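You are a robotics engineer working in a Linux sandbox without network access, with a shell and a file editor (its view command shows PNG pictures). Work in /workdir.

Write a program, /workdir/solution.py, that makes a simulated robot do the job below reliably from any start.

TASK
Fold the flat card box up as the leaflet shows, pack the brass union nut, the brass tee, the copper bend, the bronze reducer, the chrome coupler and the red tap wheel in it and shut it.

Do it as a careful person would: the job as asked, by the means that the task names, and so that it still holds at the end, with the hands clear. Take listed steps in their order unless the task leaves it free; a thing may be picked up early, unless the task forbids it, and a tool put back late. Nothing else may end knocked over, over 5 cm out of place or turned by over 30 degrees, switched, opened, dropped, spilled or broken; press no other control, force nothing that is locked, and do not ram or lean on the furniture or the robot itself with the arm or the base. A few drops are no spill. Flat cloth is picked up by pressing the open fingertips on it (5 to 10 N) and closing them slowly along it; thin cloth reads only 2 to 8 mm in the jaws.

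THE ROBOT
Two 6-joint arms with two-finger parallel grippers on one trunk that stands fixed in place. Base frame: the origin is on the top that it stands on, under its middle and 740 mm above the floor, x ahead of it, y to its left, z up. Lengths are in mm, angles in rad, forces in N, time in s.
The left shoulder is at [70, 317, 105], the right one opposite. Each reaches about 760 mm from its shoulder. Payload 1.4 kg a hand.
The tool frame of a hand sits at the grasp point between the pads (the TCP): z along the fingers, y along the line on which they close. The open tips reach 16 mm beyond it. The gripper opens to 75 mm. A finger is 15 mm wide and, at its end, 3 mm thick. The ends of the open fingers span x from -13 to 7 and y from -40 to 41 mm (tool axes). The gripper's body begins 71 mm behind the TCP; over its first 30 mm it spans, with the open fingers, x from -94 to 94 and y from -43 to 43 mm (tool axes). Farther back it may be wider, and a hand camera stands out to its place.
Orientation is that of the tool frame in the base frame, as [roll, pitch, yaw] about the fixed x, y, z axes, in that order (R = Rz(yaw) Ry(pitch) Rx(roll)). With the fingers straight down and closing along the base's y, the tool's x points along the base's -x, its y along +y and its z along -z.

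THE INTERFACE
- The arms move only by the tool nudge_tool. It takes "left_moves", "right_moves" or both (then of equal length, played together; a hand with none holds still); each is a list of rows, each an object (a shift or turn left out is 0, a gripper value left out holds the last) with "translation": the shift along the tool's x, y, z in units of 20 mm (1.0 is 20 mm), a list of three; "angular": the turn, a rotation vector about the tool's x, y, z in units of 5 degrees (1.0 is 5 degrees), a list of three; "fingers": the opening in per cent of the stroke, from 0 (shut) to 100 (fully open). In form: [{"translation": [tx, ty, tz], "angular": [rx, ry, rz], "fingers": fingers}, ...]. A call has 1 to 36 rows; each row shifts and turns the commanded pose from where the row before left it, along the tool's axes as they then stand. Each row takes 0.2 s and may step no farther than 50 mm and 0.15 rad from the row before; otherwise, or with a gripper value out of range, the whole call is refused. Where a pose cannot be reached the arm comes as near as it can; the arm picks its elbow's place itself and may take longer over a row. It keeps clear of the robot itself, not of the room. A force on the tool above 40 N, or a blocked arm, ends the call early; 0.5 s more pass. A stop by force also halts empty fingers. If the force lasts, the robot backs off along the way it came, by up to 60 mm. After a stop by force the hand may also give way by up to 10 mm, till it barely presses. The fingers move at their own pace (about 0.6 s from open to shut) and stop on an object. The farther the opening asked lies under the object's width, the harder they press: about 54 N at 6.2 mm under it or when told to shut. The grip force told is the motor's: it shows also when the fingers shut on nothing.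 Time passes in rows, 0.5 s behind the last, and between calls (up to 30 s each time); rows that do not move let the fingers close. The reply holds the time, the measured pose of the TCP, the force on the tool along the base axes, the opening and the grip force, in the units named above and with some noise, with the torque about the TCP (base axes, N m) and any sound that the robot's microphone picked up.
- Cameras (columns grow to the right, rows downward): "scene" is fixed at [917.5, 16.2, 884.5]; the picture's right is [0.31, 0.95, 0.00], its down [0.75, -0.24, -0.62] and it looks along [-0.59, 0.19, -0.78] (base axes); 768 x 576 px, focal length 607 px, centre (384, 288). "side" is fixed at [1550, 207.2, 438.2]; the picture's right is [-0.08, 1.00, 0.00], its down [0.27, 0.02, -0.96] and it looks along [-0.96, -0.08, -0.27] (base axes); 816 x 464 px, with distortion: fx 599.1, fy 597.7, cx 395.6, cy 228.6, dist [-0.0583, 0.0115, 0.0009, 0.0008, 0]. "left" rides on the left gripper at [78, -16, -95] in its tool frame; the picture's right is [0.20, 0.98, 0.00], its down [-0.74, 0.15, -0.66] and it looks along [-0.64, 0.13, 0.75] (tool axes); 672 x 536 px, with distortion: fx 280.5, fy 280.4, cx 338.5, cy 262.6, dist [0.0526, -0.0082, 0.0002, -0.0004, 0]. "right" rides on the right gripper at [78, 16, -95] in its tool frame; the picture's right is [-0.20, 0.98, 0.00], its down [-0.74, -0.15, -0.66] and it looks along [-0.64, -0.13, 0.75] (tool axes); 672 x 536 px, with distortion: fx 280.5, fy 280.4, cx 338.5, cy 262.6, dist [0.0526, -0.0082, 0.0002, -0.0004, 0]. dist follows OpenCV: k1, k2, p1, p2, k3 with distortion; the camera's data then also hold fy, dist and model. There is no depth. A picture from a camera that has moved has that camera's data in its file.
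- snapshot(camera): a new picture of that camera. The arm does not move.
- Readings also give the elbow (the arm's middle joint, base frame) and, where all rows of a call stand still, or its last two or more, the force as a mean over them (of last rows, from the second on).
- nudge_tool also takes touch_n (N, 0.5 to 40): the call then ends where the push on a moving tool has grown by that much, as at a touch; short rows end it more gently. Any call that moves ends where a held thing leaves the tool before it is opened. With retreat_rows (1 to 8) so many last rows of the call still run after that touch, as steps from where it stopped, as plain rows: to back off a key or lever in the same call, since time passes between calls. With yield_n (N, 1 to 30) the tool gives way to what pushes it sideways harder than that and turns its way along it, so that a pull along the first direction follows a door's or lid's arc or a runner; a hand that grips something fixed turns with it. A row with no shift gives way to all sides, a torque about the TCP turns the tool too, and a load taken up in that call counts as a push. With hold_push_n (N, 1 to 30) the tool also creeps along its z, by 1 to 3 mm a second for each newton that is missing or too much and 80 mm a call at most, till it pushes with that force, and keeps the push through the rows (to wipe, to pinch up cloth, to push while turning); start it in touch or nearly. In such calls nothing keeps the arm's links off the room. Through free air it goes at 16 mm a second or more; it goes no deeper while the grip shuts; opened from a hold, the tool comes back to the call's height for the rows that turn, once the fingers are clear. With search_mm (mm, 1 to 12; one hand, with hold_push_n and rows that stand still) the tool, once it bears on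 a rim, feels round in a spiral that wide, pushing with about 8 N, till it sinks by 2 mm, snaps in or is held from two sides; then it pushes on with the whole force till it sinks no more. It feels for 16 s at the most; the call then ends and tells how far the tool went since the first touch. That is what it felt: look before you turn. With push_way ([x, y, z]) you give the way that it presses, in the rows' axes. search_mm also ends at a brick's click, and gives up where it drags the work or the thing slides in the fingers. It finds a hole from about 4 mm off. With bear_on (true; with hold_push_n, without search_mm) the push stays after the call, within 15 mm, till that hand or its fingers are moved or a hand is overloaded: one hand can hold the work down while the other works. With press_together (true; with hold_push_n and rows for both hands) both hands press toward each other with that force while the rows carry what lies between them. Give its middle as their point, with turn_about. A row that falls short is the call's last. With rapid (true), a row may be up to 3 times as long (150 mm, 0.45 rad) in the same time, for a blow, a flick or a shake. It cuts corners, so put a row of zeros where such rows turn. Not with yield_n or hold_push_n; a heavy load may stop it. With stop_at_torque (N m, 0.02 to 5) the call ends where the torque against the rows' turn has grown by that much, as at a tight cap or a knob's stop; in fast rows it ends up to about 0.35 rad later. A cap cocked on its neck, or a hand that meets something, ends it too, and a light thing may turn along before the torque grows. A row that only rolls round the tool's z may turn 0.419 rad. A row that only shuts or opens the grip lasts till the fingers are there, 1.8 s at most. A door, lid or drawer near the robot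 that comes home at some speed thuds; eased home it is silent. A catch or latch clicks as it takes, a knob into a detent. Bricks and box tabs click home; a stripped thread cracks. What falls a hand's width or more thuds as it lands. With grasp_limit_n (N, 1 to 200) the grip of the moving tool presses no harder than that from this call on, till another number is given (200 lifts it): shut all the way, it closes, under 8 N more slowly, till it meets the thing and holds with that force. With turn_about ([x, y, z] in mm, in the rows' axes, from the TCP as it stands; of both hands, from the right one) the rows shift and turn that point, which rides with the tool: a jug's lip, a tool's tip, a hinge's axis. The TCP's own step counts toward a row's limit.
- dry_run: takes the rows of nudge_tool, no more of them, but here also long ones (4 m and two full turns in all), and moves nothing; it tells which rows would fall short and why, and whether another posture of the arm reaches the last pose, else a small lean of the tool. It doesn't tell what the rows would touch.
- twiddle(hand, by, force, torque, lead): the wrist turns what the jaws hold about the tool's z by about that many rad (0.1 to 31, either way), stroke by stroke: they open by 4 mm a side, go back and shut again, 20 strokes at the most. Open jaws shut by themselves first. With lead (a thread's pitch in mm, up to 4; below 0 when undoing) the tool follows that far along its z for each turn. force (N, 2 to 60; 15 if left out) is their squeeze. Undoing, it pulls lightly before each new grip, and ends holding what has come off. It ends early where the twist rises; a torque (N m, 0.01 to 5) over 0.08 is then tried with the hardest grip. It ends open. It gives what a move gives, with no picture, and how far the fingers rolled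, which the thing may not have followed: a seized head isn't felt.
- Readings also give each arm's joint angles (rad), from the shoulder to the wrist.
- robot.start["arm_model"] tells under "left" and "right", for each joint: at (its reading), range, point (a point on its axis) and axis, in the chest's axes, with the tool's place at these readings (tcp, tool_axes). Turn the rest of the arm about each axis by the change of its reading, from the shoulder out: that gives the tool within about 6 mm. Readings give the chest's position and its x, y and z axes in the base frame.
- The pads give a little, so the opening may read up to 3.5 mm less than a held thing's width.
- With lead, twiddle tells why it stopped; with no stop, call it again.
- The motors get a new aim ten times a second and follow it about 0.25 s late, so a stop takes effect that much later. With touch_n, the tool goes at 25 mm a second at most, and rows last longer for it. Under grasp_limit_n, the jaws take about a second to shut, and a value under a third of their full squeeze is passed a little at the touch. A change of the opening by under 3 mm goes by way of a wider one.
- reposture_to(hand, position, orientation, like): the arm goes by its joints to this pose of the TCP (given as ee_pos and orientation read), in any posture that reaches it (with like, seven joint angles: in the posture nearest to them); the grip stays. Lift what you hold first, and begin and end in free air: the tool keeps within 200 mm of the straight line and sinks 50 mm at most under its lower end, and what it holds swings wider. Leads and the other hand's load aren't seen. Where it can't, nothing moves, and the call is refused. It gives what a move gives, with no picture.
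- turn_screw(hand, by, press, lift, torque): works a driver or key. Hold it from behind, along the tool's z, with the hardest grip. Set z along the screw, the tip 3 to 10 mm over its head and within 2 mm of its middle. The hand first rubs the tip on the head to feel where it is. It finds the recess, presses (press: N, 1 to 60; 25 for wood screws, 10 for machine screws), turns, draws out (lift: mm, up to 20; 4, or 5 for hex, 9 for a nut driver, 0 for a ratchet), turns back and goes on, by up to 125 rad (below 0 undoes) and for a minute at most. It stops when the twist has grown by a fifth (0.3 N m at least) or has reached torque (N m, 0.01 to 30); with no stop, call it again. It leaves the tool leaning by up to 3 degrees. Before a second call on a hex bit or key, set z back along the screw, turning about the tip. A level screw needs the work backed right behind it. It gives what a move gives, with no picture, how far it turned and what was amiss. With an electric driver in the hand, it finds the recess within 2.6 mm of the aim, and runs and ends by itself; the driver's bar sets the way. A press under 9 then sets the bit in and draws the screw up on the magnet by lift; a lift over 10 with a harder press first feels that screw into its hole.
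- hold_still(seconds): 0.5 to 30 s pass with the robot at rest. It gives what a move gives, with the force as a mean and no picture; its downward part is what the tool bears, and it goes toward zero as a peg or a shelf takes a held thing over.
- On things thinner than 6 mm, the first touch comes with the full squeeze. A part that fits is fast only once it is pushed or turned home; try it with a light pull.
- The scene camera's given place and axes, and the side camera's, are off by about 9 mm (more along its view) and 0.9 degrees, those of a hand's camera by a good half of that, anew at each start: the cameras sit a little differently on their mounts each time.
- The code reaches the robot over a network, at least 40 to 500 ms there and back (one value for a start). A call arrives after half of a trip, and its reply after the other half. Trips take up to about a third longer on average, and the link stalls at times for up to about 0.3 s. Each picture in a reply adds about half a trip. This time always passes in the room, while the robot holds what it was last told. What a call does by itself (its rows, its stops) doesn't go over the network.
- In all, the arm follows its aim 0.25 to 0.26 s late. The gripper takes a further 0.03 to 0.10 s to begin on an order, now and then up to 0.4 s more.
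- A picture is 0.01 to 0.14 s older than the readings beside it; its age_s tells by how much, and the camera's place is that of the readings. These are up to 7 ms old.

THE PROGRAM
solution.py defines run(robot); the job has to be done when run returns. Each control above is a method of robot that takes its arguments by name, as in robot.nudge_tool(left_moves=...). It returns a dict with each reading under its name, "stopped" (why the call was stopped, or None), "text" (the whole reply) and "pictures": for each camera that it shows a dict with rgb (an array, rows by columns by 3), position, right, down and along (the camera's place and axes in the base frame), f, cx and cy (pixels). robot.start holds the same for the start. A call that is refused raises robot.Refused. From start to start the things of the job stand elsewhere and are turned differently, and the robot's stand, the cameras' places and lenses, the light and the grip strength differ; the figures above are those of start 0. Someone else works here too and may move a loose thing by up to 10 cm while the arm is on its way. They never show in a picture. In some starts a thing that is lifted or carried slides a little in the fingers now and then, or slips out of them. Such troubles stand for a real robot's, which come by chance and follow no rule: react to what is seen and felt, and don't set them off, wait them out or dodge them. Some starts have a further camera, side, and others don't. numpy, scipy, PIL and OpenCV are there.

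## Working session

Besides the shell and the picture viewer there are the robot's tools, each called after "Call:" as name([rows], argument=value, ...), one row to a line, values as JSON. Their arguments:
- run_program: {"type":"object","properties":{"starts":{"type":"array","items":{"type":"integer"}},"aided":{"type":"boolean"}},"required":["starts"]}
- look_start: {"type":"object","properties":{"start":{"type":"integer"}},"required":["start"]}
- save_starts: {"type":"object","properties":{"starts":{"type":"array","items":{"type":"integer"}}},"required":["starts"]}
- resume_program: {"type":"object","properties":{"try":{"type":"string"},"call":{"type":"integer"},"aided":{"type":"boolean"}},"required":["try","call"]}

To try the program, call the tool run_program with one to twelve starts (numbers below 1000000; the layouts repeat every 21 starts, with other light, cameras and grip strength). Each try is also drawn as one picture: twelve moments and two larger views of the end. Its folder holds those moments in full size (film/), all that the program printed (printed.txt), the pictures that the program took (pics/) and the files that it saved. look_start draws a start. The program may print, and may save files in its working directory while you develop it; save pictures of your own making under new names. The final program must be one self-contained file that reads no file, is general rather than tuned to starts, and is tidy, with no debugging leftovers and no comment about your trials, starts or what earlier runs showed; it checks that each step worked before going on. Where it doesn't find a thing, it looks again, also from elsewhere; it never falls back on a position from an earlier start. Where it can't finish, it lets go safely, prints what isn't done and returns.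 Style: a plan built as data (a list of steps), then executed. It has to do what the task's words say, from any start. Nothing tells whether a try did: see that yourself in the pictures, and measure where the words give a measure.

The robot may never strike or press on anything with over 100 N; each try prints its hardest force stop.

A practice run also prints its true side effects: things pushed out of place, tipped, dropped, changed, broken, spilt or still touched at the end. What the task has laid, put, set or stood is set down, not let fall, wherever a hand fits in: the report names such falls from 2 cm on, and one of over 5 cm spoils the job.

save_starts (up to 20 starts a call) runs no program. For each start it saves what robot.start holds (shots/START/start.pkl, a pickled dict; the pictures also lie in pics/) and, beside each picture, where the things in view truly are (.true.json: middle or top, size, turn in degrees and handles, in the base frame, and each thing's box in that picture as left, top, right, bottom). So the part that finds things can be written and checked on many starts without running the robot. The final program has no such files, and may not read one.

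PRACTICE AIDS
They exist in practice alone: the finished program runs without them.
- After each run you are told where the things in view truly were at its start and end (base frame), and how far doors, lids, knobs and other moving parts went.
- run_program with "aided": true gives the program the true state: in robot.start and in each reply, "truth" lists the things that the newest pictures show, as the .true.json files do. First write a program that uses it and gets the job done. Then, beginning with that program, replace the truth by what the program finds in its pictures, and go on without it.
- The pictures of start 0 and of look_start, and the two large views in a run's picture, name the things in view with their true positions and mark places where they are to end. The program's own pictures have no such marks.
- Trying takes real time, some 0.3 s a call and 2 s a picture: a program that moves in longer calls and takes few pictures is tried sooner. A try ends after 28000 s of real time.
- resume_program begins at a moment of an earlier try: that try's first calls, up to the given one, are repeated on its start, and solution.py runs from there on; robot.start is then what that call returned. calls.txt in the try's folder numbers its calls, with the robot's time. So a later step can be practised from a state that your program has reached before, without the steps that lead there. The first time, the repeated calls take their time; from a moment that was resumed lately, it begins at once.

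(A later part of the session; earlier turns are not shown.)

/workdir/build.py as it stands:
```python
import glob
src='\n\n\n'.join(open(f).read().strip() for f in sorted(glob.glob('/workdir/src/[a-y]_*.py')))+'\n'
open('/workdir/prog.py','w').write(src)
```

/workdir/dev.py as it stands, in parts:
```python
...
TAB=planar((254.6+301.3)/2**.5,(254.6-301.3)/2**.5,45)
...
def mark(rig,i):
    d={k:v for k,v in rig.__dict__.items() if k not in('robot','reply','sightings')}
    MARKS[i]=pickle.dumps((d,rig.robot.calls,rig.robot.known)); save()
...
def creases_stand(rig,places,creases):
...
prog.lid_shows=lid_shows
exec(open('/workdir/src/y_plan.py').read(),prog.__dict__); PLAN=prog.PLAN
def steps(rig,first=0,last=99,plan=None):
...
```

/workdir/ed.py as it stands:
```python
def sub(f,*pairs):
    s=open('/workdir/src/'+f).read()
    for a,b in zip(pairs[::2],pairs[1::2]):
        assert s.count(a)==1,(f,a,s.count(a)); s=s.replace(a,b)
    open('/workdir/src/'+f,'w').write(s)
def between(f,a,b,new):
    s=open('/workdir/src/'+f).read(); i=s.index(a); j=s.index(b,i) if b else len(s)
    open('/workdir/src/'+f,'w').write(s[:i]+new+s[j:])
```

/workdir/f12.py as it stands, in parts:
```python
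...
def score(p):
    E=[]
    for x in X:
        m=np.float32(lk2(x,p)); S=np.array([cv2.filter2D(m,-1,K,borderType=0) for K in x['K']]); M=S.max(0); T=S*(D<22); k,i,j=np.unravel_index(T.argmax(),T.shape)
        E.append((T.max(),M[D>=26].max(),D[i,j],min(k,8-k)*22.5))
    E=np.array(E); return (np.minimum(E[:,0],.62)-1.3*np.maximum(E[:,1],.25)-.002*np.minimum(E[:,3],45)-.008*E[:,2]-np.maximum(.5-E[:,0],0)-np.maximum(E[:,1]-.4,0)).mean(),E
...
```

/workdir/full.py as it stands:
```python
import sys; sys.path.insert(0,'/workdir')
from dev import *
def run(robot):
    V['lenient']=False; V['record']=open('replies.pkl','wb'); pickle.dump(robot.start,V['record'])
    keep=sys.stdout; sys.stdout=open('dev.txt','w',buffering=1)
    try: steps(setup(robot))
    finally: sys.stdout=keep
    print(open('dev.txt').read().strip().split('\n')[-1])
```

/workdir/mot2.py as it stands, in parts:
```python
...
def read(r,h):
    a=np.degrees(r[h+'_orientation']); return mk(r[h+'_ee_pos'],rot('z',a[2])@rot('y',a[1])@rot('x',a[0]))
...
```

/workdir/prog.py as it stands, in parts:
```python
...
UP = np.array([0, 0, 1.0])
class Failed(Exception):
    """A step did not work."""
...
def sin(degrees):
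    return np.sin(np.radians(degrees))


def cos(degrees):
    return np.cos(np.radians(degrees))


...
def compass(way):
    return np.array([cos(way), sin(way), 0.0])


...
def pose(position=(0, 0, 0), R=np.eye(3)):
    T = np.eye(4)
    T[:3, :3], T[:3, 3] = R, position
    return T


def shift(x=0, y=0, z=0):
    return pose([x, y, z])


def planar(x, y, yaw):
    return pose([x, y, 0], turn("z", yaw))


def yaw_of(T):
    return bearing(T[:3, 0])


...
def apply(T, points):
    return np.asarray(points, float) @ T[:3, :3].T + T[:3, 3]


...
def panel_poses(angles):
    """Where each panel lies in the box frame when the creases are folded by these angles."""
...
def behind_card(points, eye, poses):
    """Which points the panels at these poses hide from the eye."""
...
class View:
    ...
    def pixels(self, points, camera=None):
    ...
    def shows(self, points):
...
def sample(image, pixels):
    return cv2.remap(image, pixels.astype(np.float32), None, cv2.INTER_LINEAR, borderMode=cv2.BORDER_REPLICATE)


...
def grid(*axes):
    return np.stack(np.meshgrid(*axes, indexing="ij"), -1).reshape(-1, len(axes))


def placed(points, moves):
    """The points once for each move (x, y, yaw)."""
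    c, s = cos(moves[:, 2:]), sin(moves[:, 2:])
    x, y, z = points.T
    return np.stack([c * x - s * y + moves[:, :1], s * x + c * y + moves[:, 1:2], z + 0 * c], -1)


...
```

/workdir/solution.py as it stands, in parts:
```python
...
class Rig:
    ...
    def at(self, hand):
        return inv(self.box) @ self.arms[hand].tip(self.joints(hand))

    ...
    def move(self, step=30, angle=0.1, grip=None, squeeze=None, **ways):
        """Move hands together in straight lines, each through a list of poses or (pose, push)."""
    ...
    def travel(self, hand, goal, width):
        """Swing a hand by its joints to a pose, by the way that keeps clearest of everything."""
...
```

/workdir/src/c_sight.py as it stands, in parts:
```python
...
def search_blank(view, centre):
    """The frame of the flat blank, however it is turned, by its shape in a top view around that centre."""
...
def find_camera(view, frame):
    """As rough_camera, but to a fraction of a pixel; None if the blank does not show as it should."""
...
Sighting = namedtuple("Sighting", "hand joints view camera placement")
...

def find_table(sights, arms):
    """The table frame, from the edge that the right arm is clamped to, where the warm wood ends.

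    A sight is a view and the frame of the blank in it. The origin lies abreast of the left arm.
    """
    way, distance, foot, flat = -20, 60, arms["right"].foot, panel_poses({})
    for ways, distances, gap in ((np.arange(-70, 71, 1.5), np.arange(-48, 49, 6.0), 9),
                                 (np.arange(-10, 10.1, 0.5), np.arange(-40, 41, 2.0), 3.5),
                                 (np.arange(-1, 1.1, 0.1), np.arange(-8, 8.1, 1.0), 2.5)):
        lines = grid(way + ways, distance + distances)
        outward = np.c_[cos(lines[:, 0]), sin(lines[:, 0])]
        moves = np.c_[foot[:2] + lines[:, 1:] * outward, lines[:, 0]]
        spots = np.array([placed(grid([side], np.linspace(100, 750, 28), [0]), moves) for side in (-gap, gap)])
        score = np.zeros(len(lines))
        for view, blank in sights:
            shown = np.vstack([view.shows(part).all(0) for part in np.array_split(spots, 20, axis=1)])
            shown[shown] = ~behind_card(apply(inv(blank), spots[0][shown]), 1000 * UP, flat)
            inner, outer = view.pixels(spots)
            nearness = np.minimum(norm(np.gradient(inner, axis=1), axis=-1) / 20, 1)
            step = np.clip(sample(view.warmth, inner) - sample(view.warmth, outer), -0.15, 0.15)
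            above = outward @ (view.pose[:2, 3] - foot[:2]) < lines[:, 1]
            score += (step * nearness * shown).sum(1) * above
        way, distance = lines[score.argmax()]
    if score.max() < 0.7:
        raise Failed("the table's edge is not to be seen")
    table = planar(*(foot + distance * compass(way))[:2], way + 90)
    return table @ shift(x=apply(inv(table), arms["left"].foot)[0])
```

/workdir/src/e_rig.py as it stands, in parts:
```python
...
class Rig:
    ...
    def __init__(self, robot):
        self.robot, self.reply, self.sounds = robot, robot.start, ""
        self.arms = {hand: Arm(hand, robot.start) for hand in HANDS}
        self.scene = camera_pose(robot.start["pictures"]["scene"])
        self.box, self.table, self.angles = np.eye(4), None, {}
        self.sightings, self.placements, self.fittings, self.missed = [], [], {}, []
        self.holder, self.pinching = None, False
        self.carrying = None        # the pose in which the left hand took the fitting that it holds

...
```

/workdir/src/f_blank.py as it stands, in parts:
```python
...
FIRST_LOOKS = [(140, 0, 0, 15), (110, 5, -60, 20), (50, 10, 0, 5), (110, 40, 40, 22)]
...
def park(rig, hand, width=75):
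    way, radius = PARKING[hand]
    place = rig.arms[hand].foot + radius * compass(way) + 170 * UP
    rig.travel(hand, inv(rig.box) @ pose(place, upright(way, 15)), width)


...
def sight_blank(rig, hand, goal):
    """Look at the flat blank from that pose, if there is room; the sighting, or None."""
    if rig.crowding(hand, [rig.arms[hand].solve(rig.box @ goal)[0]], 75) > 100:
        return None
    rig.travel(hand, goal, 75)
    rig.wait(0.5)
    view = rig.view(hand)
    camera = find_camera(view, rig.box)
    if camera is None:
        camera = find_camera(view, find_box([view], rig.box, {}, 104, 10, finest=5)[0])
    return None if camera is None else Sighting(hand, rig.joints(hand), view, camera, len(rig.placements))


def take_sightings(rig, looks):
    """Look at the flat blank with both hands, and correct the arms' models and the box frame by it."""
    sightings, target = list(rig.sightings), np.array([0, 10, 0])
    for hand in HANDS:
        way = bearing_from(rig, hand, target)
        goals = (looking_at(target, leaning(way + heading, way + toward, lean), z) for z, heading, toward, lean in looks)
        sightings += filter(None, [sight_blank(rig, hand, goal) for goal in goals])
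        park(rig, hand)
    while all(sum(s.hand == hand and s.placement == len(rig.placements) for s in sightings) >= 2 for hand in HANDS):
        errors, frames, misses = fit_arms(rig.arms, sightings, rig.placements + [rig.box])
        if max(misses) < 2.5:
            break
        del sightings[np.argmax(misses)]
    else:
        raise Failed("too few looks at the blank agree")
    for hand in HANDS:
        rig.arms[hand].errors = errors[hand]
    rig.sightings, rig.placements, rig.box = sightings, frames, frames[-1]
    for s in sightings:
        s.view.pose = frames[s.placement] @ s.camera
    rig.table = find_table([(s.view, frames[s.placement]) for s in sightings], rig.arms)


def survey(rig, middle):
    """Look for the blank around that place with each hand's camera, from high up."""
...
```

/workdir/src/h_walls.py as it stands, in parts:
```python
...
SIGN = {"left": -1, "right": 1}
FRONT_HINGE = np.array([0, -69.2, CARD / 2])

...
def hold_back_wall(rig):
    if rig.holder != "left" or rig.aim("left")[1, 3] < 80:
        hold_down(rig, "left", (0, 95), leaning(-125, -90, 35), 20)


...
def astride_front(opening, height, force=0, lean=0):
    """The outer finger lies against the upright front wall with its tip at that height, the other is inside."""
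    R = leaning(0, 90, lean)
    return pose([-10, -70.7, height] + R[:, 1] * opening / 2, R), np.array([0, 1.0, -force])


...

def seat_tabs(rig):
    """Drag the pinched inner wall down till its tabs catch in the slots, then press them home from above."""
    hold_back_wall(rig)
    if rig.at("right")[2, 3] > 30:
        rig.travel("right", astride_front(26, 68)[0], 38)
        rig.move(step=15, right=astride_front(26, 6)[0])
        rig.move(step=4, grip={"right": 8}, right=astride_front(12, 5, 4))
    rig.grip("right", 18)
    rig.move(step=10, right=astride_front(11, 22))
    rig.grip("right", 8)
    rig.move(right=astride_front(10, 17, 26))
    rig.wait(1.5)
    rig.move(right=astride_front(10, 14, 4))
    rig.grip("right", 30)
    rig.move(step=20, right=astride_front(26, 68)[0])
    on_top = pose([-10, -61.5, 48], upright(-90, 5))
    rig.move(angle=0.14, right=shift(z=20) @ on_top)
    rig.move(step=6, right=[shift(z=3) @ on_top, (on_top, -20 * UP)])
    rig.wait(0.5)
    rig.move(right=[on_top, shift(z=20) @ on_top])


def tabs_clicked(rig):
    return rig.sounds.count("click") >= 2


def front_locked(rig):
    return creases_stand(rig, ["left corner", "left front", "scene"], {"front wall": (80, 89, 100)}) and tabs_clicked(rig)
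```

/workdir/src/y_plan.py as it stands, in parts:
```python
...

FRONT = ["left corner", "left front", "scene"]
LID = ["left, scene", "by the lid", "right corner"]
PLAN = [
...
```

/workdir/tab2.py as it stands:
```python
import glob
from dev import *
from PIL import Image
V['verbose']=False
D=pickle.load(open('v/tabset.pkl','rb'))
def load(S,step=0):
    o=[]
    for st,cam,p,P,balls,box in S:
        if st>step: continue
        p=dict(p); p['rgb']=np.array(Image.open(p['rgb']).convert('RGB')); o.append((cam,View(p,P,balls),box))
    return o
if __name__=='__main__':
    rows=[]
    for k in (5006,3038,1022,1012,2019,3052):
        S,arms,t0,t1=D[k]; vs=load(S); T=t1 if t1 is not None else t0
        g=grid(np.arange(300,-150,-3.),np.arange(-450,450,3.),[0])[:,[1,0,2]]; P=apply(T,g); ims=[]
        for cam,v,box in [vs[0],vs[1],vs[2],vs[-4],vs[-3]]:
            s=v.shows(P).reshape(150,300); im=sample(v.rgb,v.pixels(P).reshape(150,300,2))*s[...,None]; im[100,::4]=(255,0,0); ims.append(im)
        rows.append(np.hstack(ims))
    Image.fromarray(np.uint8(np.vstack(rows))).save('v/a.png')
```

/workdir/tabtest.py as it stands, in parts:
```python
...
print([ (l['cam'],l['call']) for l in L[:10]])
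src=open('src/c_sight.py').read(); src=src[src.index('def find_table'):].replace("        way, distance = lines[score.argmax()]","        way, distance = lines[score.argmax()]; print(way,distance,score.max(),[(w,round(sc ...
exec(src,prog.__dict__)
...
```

View /workdir/v/a.png

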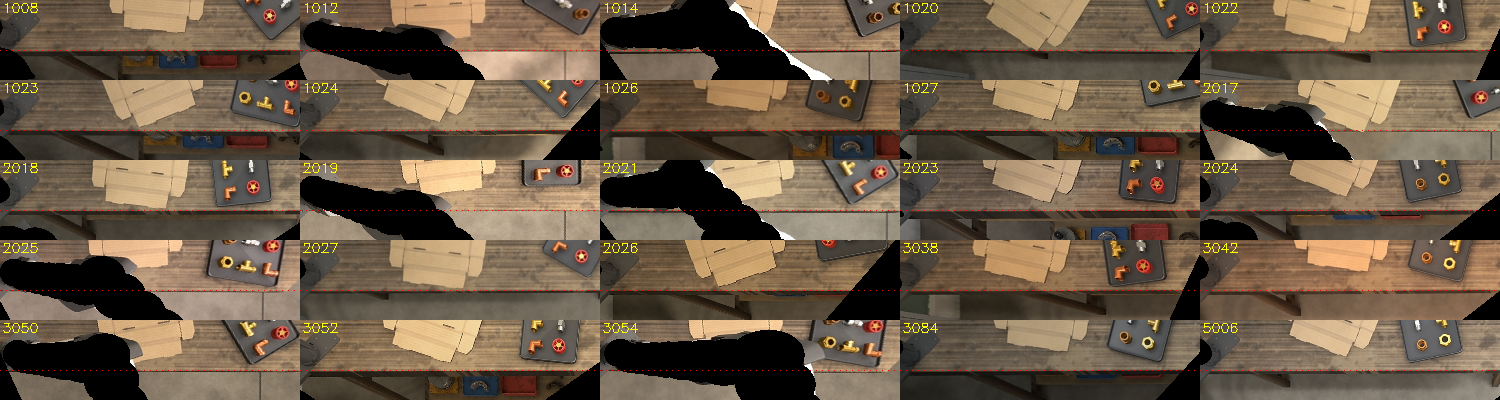

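```bash
cd /workdir; cat > tab4.py <<'E'
import tab2
from tab2 import *
from multiprocessing import Pool
D=pickle.load(open('v/tabset2.pkl','rb'))
def find(sights,foot,cw,cl,wl,ws,scene,coh):
    way,distance,flat=-20,60,panel_poses({}); margin=None
    for ways,distances,gap in ((np.arange(-70,71,1.5),np.arange(-48,49,6.0),7),(np.arange(-4,4.1,0.4),np.arange(-30,31,2.0),3.5),(np.arange(-1,1.1,0.1),np.arange(-8,8.1,1.0),2.5)):
        lines=grid(way+ways,distance+distances); outward=np.c_[cos(lines[:,0]),sin(lines[:,0])]
        moves=np.c_[foot[:2]+lines[:,1:]*outward,lines[:,0]]
        spots=np.array([placed(grid([side],np.linspace(100,750,28),[0]),moves) for side in(-gap,gap)]); score=np.zeros(len(lines))
        for cam,view,blank in sights:
            if cam=='scene' and not scene: continue
            shown=np.vstack([view.shows(part).all(0) for part in np.array_split(spots,20,axis=1)])
            for sp in spots: shown[shown]=~behind_card(apply(inv(blank),sp[shown]),1000*UP,flat)
            inner,outer=view.pixels(spots)
            near=np.minimum(norm(np.gradient(inner,axis=1),axis=-1)/20,1)*shown
            above=outward@(view.pose[:2,3]-foot[:2])<lines[:,1]
            if not hasattr(view,'lum'): view.lum=cv2.GaussianBlur(np.log(view.rgb.mean(2)+15),(0,0),0.7)
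            dw=np.clip((sample(view.warmth,inner)-sample(view.warmth,outer))/cw,-1,1)
            dl=np.clip((sample(view.lum,inner)-sample(view.lum,outer))/cl,-1,1)
            s=(dw*near).sum(1)*(above|(gap>5))+wl*(abs((dl*near).sum(1)) if coh else ((2*abs(dl)-1)*near).sum(1))
            score+=s*(ws if cam=='scene' else 1)
        way,distance=lines[score.argmax()]
        if margin is None:
            off=lambda s:abs(-s*sin(lines[:,0]+45)*-1+lines[:,1]*cos(lines[:,0]+45)-(apply(inv(TAB),foot)[1]))
            near=(off(300)<25)&(off(550)<25); margin=score[~near].max()/score[near].max()
    T=planar(*(foot+distance*compass(way))[:2],way+90); E=inv(TAB)@T
    return margin,E[1,3]+math.tan(math.radians(yaw_of(E)))*(-55-E[0,3]),yaw_of(E),score.max()
VARS=eval(sys.argv[1])
def job(k):
    S,arms,_,_=D[k]; vs=load(S,int(sys.argv[2])); return [find(vs,arms['right'].foot,*v) for v in VARS]
with Pool(2) as p: R=np.array(p.map(job,list(D)))
np.set_printoptions(precision=2)
for i,v in enumerate(VARS):
    r=R[:,i]; print(v,'margin max %.2f med %.2f'%(r[:,0].max(),np.median(r[:,0])),'v med %.1f max %.1f sd %.1f'%(np.median(r[:,1]),abs(r[:,1]).max(),r[:,1].std()),'yaw max %.1f sd %.2f'%(abs(r[:,2]).max(),r[:,2].std()),'score min %.1f'%r[:,3].min(),[list(D)[j] for j in np.argsort(-r[:,0])[:3]])
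E
time python3 tab4.py "[(0.15,1,0,1,0,1),(0.06,1,0,1,0,1),(0.06,1,0,2,1,1),(0.06,0.15,1,2,1,1),(0.06,0.15,1,2,1,0),(0.06,0.25,1,3,1,1),(0.1,0.25,2,3,1,1)]" 0
```

```text
(0.15, 1, 0, 1, 0, 1) margin max 1.17 med 0.90 v med -0.3 max 1.5 sd 0.5 yaw max 1.5 sd 0.50 score min 13.1 [2023, 5006, 1027]
(0.06, 1, 0, 1, 0, 1) margin max 1.18 med 0.97 v med -1.6 max 3.0 sd 1.0 yaw max 1.6 sd 0.48 score min 23.5 [5006, 1022, 2021]
(0.06, 1, 0, 2, 1, 1) margin max 1.09 med 0.91 v med -1.6 max 3.0 sd 1.0 yaw max 1.6 sd 0.48 score min 23.5 [1024, 2021, 3038]
(0.06, 0.15, 1, 2, 1, 1) margin max 1.07 med 0.91 v med 0.0 max 3.9 sd 1.9 yaw max 1.1 sd 0.40 score min 75.9 [2021, 1020, 1024]
(0.06, 0.15, 1, 2, 1, 0) margin max 1.06 med 0.91 v med -0.6 max 2.1 sd 1.0 yaw max 1.1 sd 0.37 score min 62.0 [1024, 3054, 2025]
(0.06, 0.25, 1, 3, 1, 1) margin max 1.05 med 0.93 v med -0.4 max 2.6 sd 1.4 yaw max 1.1 sd 0.37 score min 69.6 [1024, 2021, 3050]
(0.1, 0.25, 2, 3, 1, 1) margin max 1.07 med 0.93 v med 0.0 max 2.4 sd 1.2 yaw max 1.1 sd 0.44 score min 111.4 [3054, 1024, 2025]
real	2m37.913s
user	4m24.312s
sys	0m42.316s
```

```bash
cd /workdir; sed -i 's/abs(-s\*sin(lines\[:,0\]+45)\*-1+lines/abs(-s*sin(lines[:,0]+45)+lines/; s/(off(300)<25)&(off(550)<25)/(off(300)<30)\&(off(550)<30)/' tab4.py; time python3 tab4.py "[(0.15,1,0,1,0,1),(0.06,1,0,1,0,1),(0.06,1,0,2,1,1),(0.06,0.15,1,2,1,1),(0.06,0.15,1,2,1,0),(0.06,0.25,1,3,1,1),(0.1,0.25,1,3,1,0)]" 0
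```

```text
(0.15, 1, 0, 1, 0, 1) margin max 0.94 med 0.38 v med -0.3 max 1.5 sd 0.5 yaw max 1.5 sd 0.50 score min 13.1 [5006, 1022, 3054]
(0.06, 1, 0, 1, 0, 1) margin max 0.71 med 0.43 v med -1.6 max 3.0 sd 1.0 yaw max 1.6 sd 0.48 score min 23.5 [1022, 5006, 1026]
(0.06, 1, 0, 2, 1, 1) margin max 0.70 med 0.41 v med -1.6 max 3.0 sd 1.0 yaw max 1.6 sd 0.48 score min 23.5 [1022, 5006, 3054]
(0.06, 0.15, 1, 2, 1, 1) margin max 0.51 med 0.41 v med 0.0 max 3.9 sd 1.9 yaw max 1.1 sd 0.40 score min 75.9 [1022, 2017, 3054]
(0.06, 0.15, 1, 2, 1, 0) margin max 0.61 med 0.39 v med -0.6 max 2.1 sd 1.0 yaw max 1.1 sd 0.37 score min 62.0 [3054, 1026, 5006]
(0.06, 0.25, 1, 3, 1, 1) margin max 0.48 med 0.39 v med -0.4 max 2.6 sd 1.4 yaw max 1.1 sd 0.37 score min 69.6 [1022, 3054, 2017]
(0.1, 0.25, 1, 3, 1, 0) margin max 0.41 med 0.25 v med -0.7 max 2.1 sd 0.8 yaw max 0.6 sd 0.28 score min 45.7 [2021, 3054, 2023]
real	2m20.830s
user	4m9.689s
sys	0m27.799s
```

```bash
cd /workdir; cat > /tmp/e.py <<'E'
import sys; sys.path.insert(0,'/workdir')
from ed import sub
s=open('/workdir/src/c_sight.py').read()
i=s.index('def find_table')
s=s[:i]+'''def find_table(sightings, placements, arms):
    """The table frame, from the edge that the right arm is clamped to: a step in brightness where the warm wood ends.

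    The origin lies abreast of the left arm.
    """
    way, distance, foot, flat = -20, 60, arms["right"].foot, panel_poses({})
    for ways, distances, gap in ((np.arange(-70, 71, 1.5), np.arange(-48, 49, 6.0), 7),
                                 (np.arange(-4, 4.1, 0.4), np.arange(-30, 31, 2.0), 3.5),
                                 (np.arange(-1, 1.1, 0.1), np.arange(-8, 8.1, 1.0), 2.5)):
        lines = grid(way + ways, distance + distances)
        outward = np.c_[cos(lines[:, 0]), sin(lines[:, 0])]
        moves = np.c_[foot[:2] + lines[:, 1:] * outward, lines[:, 0]]
        spots = np.array([placed(grid([side], np.linspace(100, 750, 28), [0]), moves) for side in (-gap, gap)])
        score = np.zeros(len(lines))
        for name, _, view, _, placement in sightings:
            shown = np.vstack([view.shows(part).all(0) for part in np.array_split(spots, 20, axis=1)])
            for row in spots:
                shown[shown] = ~behind_card(apply(inv(placements[placement]), row[shown]), 1000 * UP, flat)
            inner, outer = view.pixels(spots)
            weight = shown * np.minimum(norm(np.gradient(inner, axis=1), axis=-1) / 20, 1) * (3 if name == "scene" else 1)
            lightness = cv2.GaussianBlur(np.log(view.rgb.mean(2) + 15), (0, 0), 0.7)
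            lighter, warmer = (sample(image, inner) - sample(image, outer) for image in (lightness, view.warmth))
            # Seen from outside, the wood ends lower down, at the foot of the table's rim.
            warmer *= (outward @ (view.pose[:2, 3] - foot[:2]) < lines[:, 1])[:, None] | (gap > 5)
            score += (weight * (np.clip(10 * warmer, -1, 1) + np.minimum(8 * abs(lighter) - 1, 1))).sum(1)
        way, distance = lines[score.argmax()]
    if score.max() < 5:
        raise Failed("the table's edge is not to be seen")
    table = planar(*(foot + distance * compass(way))[:2], way + 90)
    return table @ shift(x=apply(inv(table), arms["left"].foot)[0])
'''
open('/workdir/src/c_sight.py','w').write(s)
sub('f_blank.py','''def take_sightings(rig, looks):
    """Look at the flat blank with both hands, and correct the arms' models and the box frame by it."""
''','''def sight_from_afar(rig):
    """The scene camera's sighting of the flat blank, or None."""
    view = rig.view("scene")
    camera = find_camera(view, rig.box)
    if camera is None:
        camera = find_camera(view, search_blank(view, rig.box))
    return None if camera is None else Sighting("scene", None, view, camera, len(rig.placements))


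def take_sightings(rig, looks):
    """Look at the flat blank with all cameras, and correct the arms' models, the box frame and the table's by it."""
''','''        park(rig, hand)
    while all(''','''        park(rig, hand)
    overviews = rig.overviews + list(filter(None, [sight_from_afar(rig)]))
    while all(''','''    rig.sightings, rig.placements, rig.box = sightings, frames, frames[-1]
    for s in sightings:
        s.view.pose = frames[s.placement] @ s.camera
    rig.table = find_table([(s.view, frames[s.placement]) for s in sightings], rig.arms)
''','''    rig.sightings, rig.overviews, rig.placements, rig.box = sightings, overviews, frames, frames[-1]
    for s in sightings + overviews:
        s.view.pose = frames[s.placement] @ s.camera
    if overviews:
        rig.scene = overviews[-1].view.pose
    rig.table = find_table(sightings + overviews, frames, rig.arms)
''','''    camera = find_camera(view, rig.box)
    if camera is None:
        survey(rig, middle)
    take_sightings(rig, FIRST_LOOKS)
    if camera is not None:
        rig.scene = rig.box @ camera
''','''    if find_camera(view, rig.box) is None:
        survey(rig, middle)
    take_sightings(rig, FIRST_LOOKS)
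''')
sub('e_rig.py','''        self.sightings, self.placements, self.fittings, self.missed = [], [], {}, []
''','''        self.sightings, self.overviews, self.placements = [], [], []
        self.fittings, self.missed = {}, []
''')
E
python3 /tmp/e.py; python3 build.py
cat > tab5.py <<'E'
from tab2 import *
from multiprocessing import Pool
D=pickle.load(open('v/tabset2.pkl','rb'))
import re as _re
src=open('src/c_sight.py').read(); src=src[src.index('def find_table'):].replace("    if score.max() < 5:","    SC.append(score.max())\n    if score.max() < -1e9:"); prog.SC=[]; exec(src,prog.__dict__)
def job(k):
    S,arms,_,_=D[k]; o=[]
    for step,scene in((0,1),(0,0),(2,1),(2,0)):
        vs=[v for v in load(S,step) if scene or v[0]!='scene']
        E=inv(TAB)@prog.find_table([(c,None,v,None,i) for i,(c,v,b) in enumerate(vs)],[b for _,_,b in vs],arms)
        o.append((E[1,3]+math.tan(math.radians(yaw_of(E)))*(-55-E[0,3]),yaw_of(E),prog.SC[-1]))
    return o
with Pool(2) as p: R=np.array(p.map(job,list(D)))
for i in range(4):
    r=R[:,i]; print(i,'v med %.1f max %.1f sd %.1f'%(np.median(r[:,0]),abs(r[:,0]).max(),r[:,0].std()),'yaw max %.1f sd %.2f'%(abs(r[:,1]).max(),r[:,1].std()),'score',np.sort(r[:,2])[:6])
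E
time python3 tab5.py; grep -n "sounds" src/*.py
```

```text
0 v med -0.7 max 2.1 sd 0.8 yaw max 0.6 sd 0.28 score [45.7 68.2 75.7 78.3 78.3 81.3]
1 v med -0.4 max 1.5 sd 0.8 yaw max 0.9 sd 0.29 score [33.6 37.1 38.  40.2 41.9 43. ]
2 v med -1.4 max 2.6 sd 0.9 yaw max 0.5 sd 0.20 score [ 97.8 117.7 125.9 138.1 138.5 138.8]
3 v med -1.3 max 2.6 sd 1.0 yaw max 0.5 sd 0.21 score [ 44.7  91.9  95.  101.  102.4 103.5]
src/e_rig.py:18:        self.robot, self.reply, self.sounds = robot, robot.start, ""
src/e_rig.py:44:        self.sounds += " ".join(re.findall(r"heard:.*", reply["text"]))
src/h_walls.py:231:    return rig.sounds.count("click") >= 2
real	2m18.766s
user	4m22.049s
sys	0m7.956s
```

```bash
cd /workdir; cat > /tmp/e.py <<'E'
import sys; sys.path.insert(0,'/workdir')
from ed import sub
sub('c_sight.py','score.max() < 5:','score.max() < 10:')
sub('h_walls.py','''def seat_tabs(rig):
    """Drag the pinched inner wall down till its tabs catch in the slots, then press them home from above."""
    hold_back_wall(rig)
    if rig.at("right")[2, 3] > 30:
        rig.travel("right", astride_front(26, 68)[0], 38)
        rig.move''','''def drag_inner_wall(rig):
    """Pinch the double wall high up and drag the inner one down till its tabs catch in the slots."""
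    if rig.at("right")[2, 3] > 30:
        rig.move''','''    rig.move(step=20, right=astride_front(26, 68)[0])
    on_top''','''    rig.move(step=20, right=astride_front(26, 68)[0])


def seat_tabs(rig):
    """Bring the inner wall's tabs into the slots, then press them home from above."""
    hold_back_wall(rig)
    astride = rig.at("right")[2, 3] < 30
    if not astride:
        rig.travel("right", astride_front(26, 68)[0], 38)
    if astride or not tabs_clicked(rig):
        drag_inner_wall(rig)
    on_top''','''    rig.move(right=[on_top, shift(z=20) @ on_top])

''','''    rig.angles.update({"wall top": 88, "inner wall": 92})
    rig.move(right=[on_top, shift(z=20) @ on_top])

''','''    return creases_stand(rig, ["left corner", "left front", "scene"], {"front wall": (80, 89, 100)}) and tabs_clicked(rig)''','''    pressed = rig.angles["wall top"] > 85
    return pressed and creases_stand(rig, FRONT, {"front wall": (80, 89, 100)}) and tabs_clicked(rig)''','''FRONT_HINGE = ''','''FRONT = ["left corner", "left front", "scene"]
FRONT_HINGE = ''')
sub('y_plan.py','''FRONT = ["left corner", "left front", "scene"]
''','')
E
python3 /tmp/e.py; python3 build.py; sed -i "s/not in('robot','reply','sightings')/not in('robot','reply','sightings','overviews')/" dev.py; grep -n '"wall top"\|"inner wall"' src/[i-x]*.py src/g*.py; cp full.py solution.py; df -h /workdir | tail -1
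```

```text
src/g_look.py:17:    locked = angles.get("inner wall", 0) > 80
/dev/vda        252G   14G   68G  17% /
```

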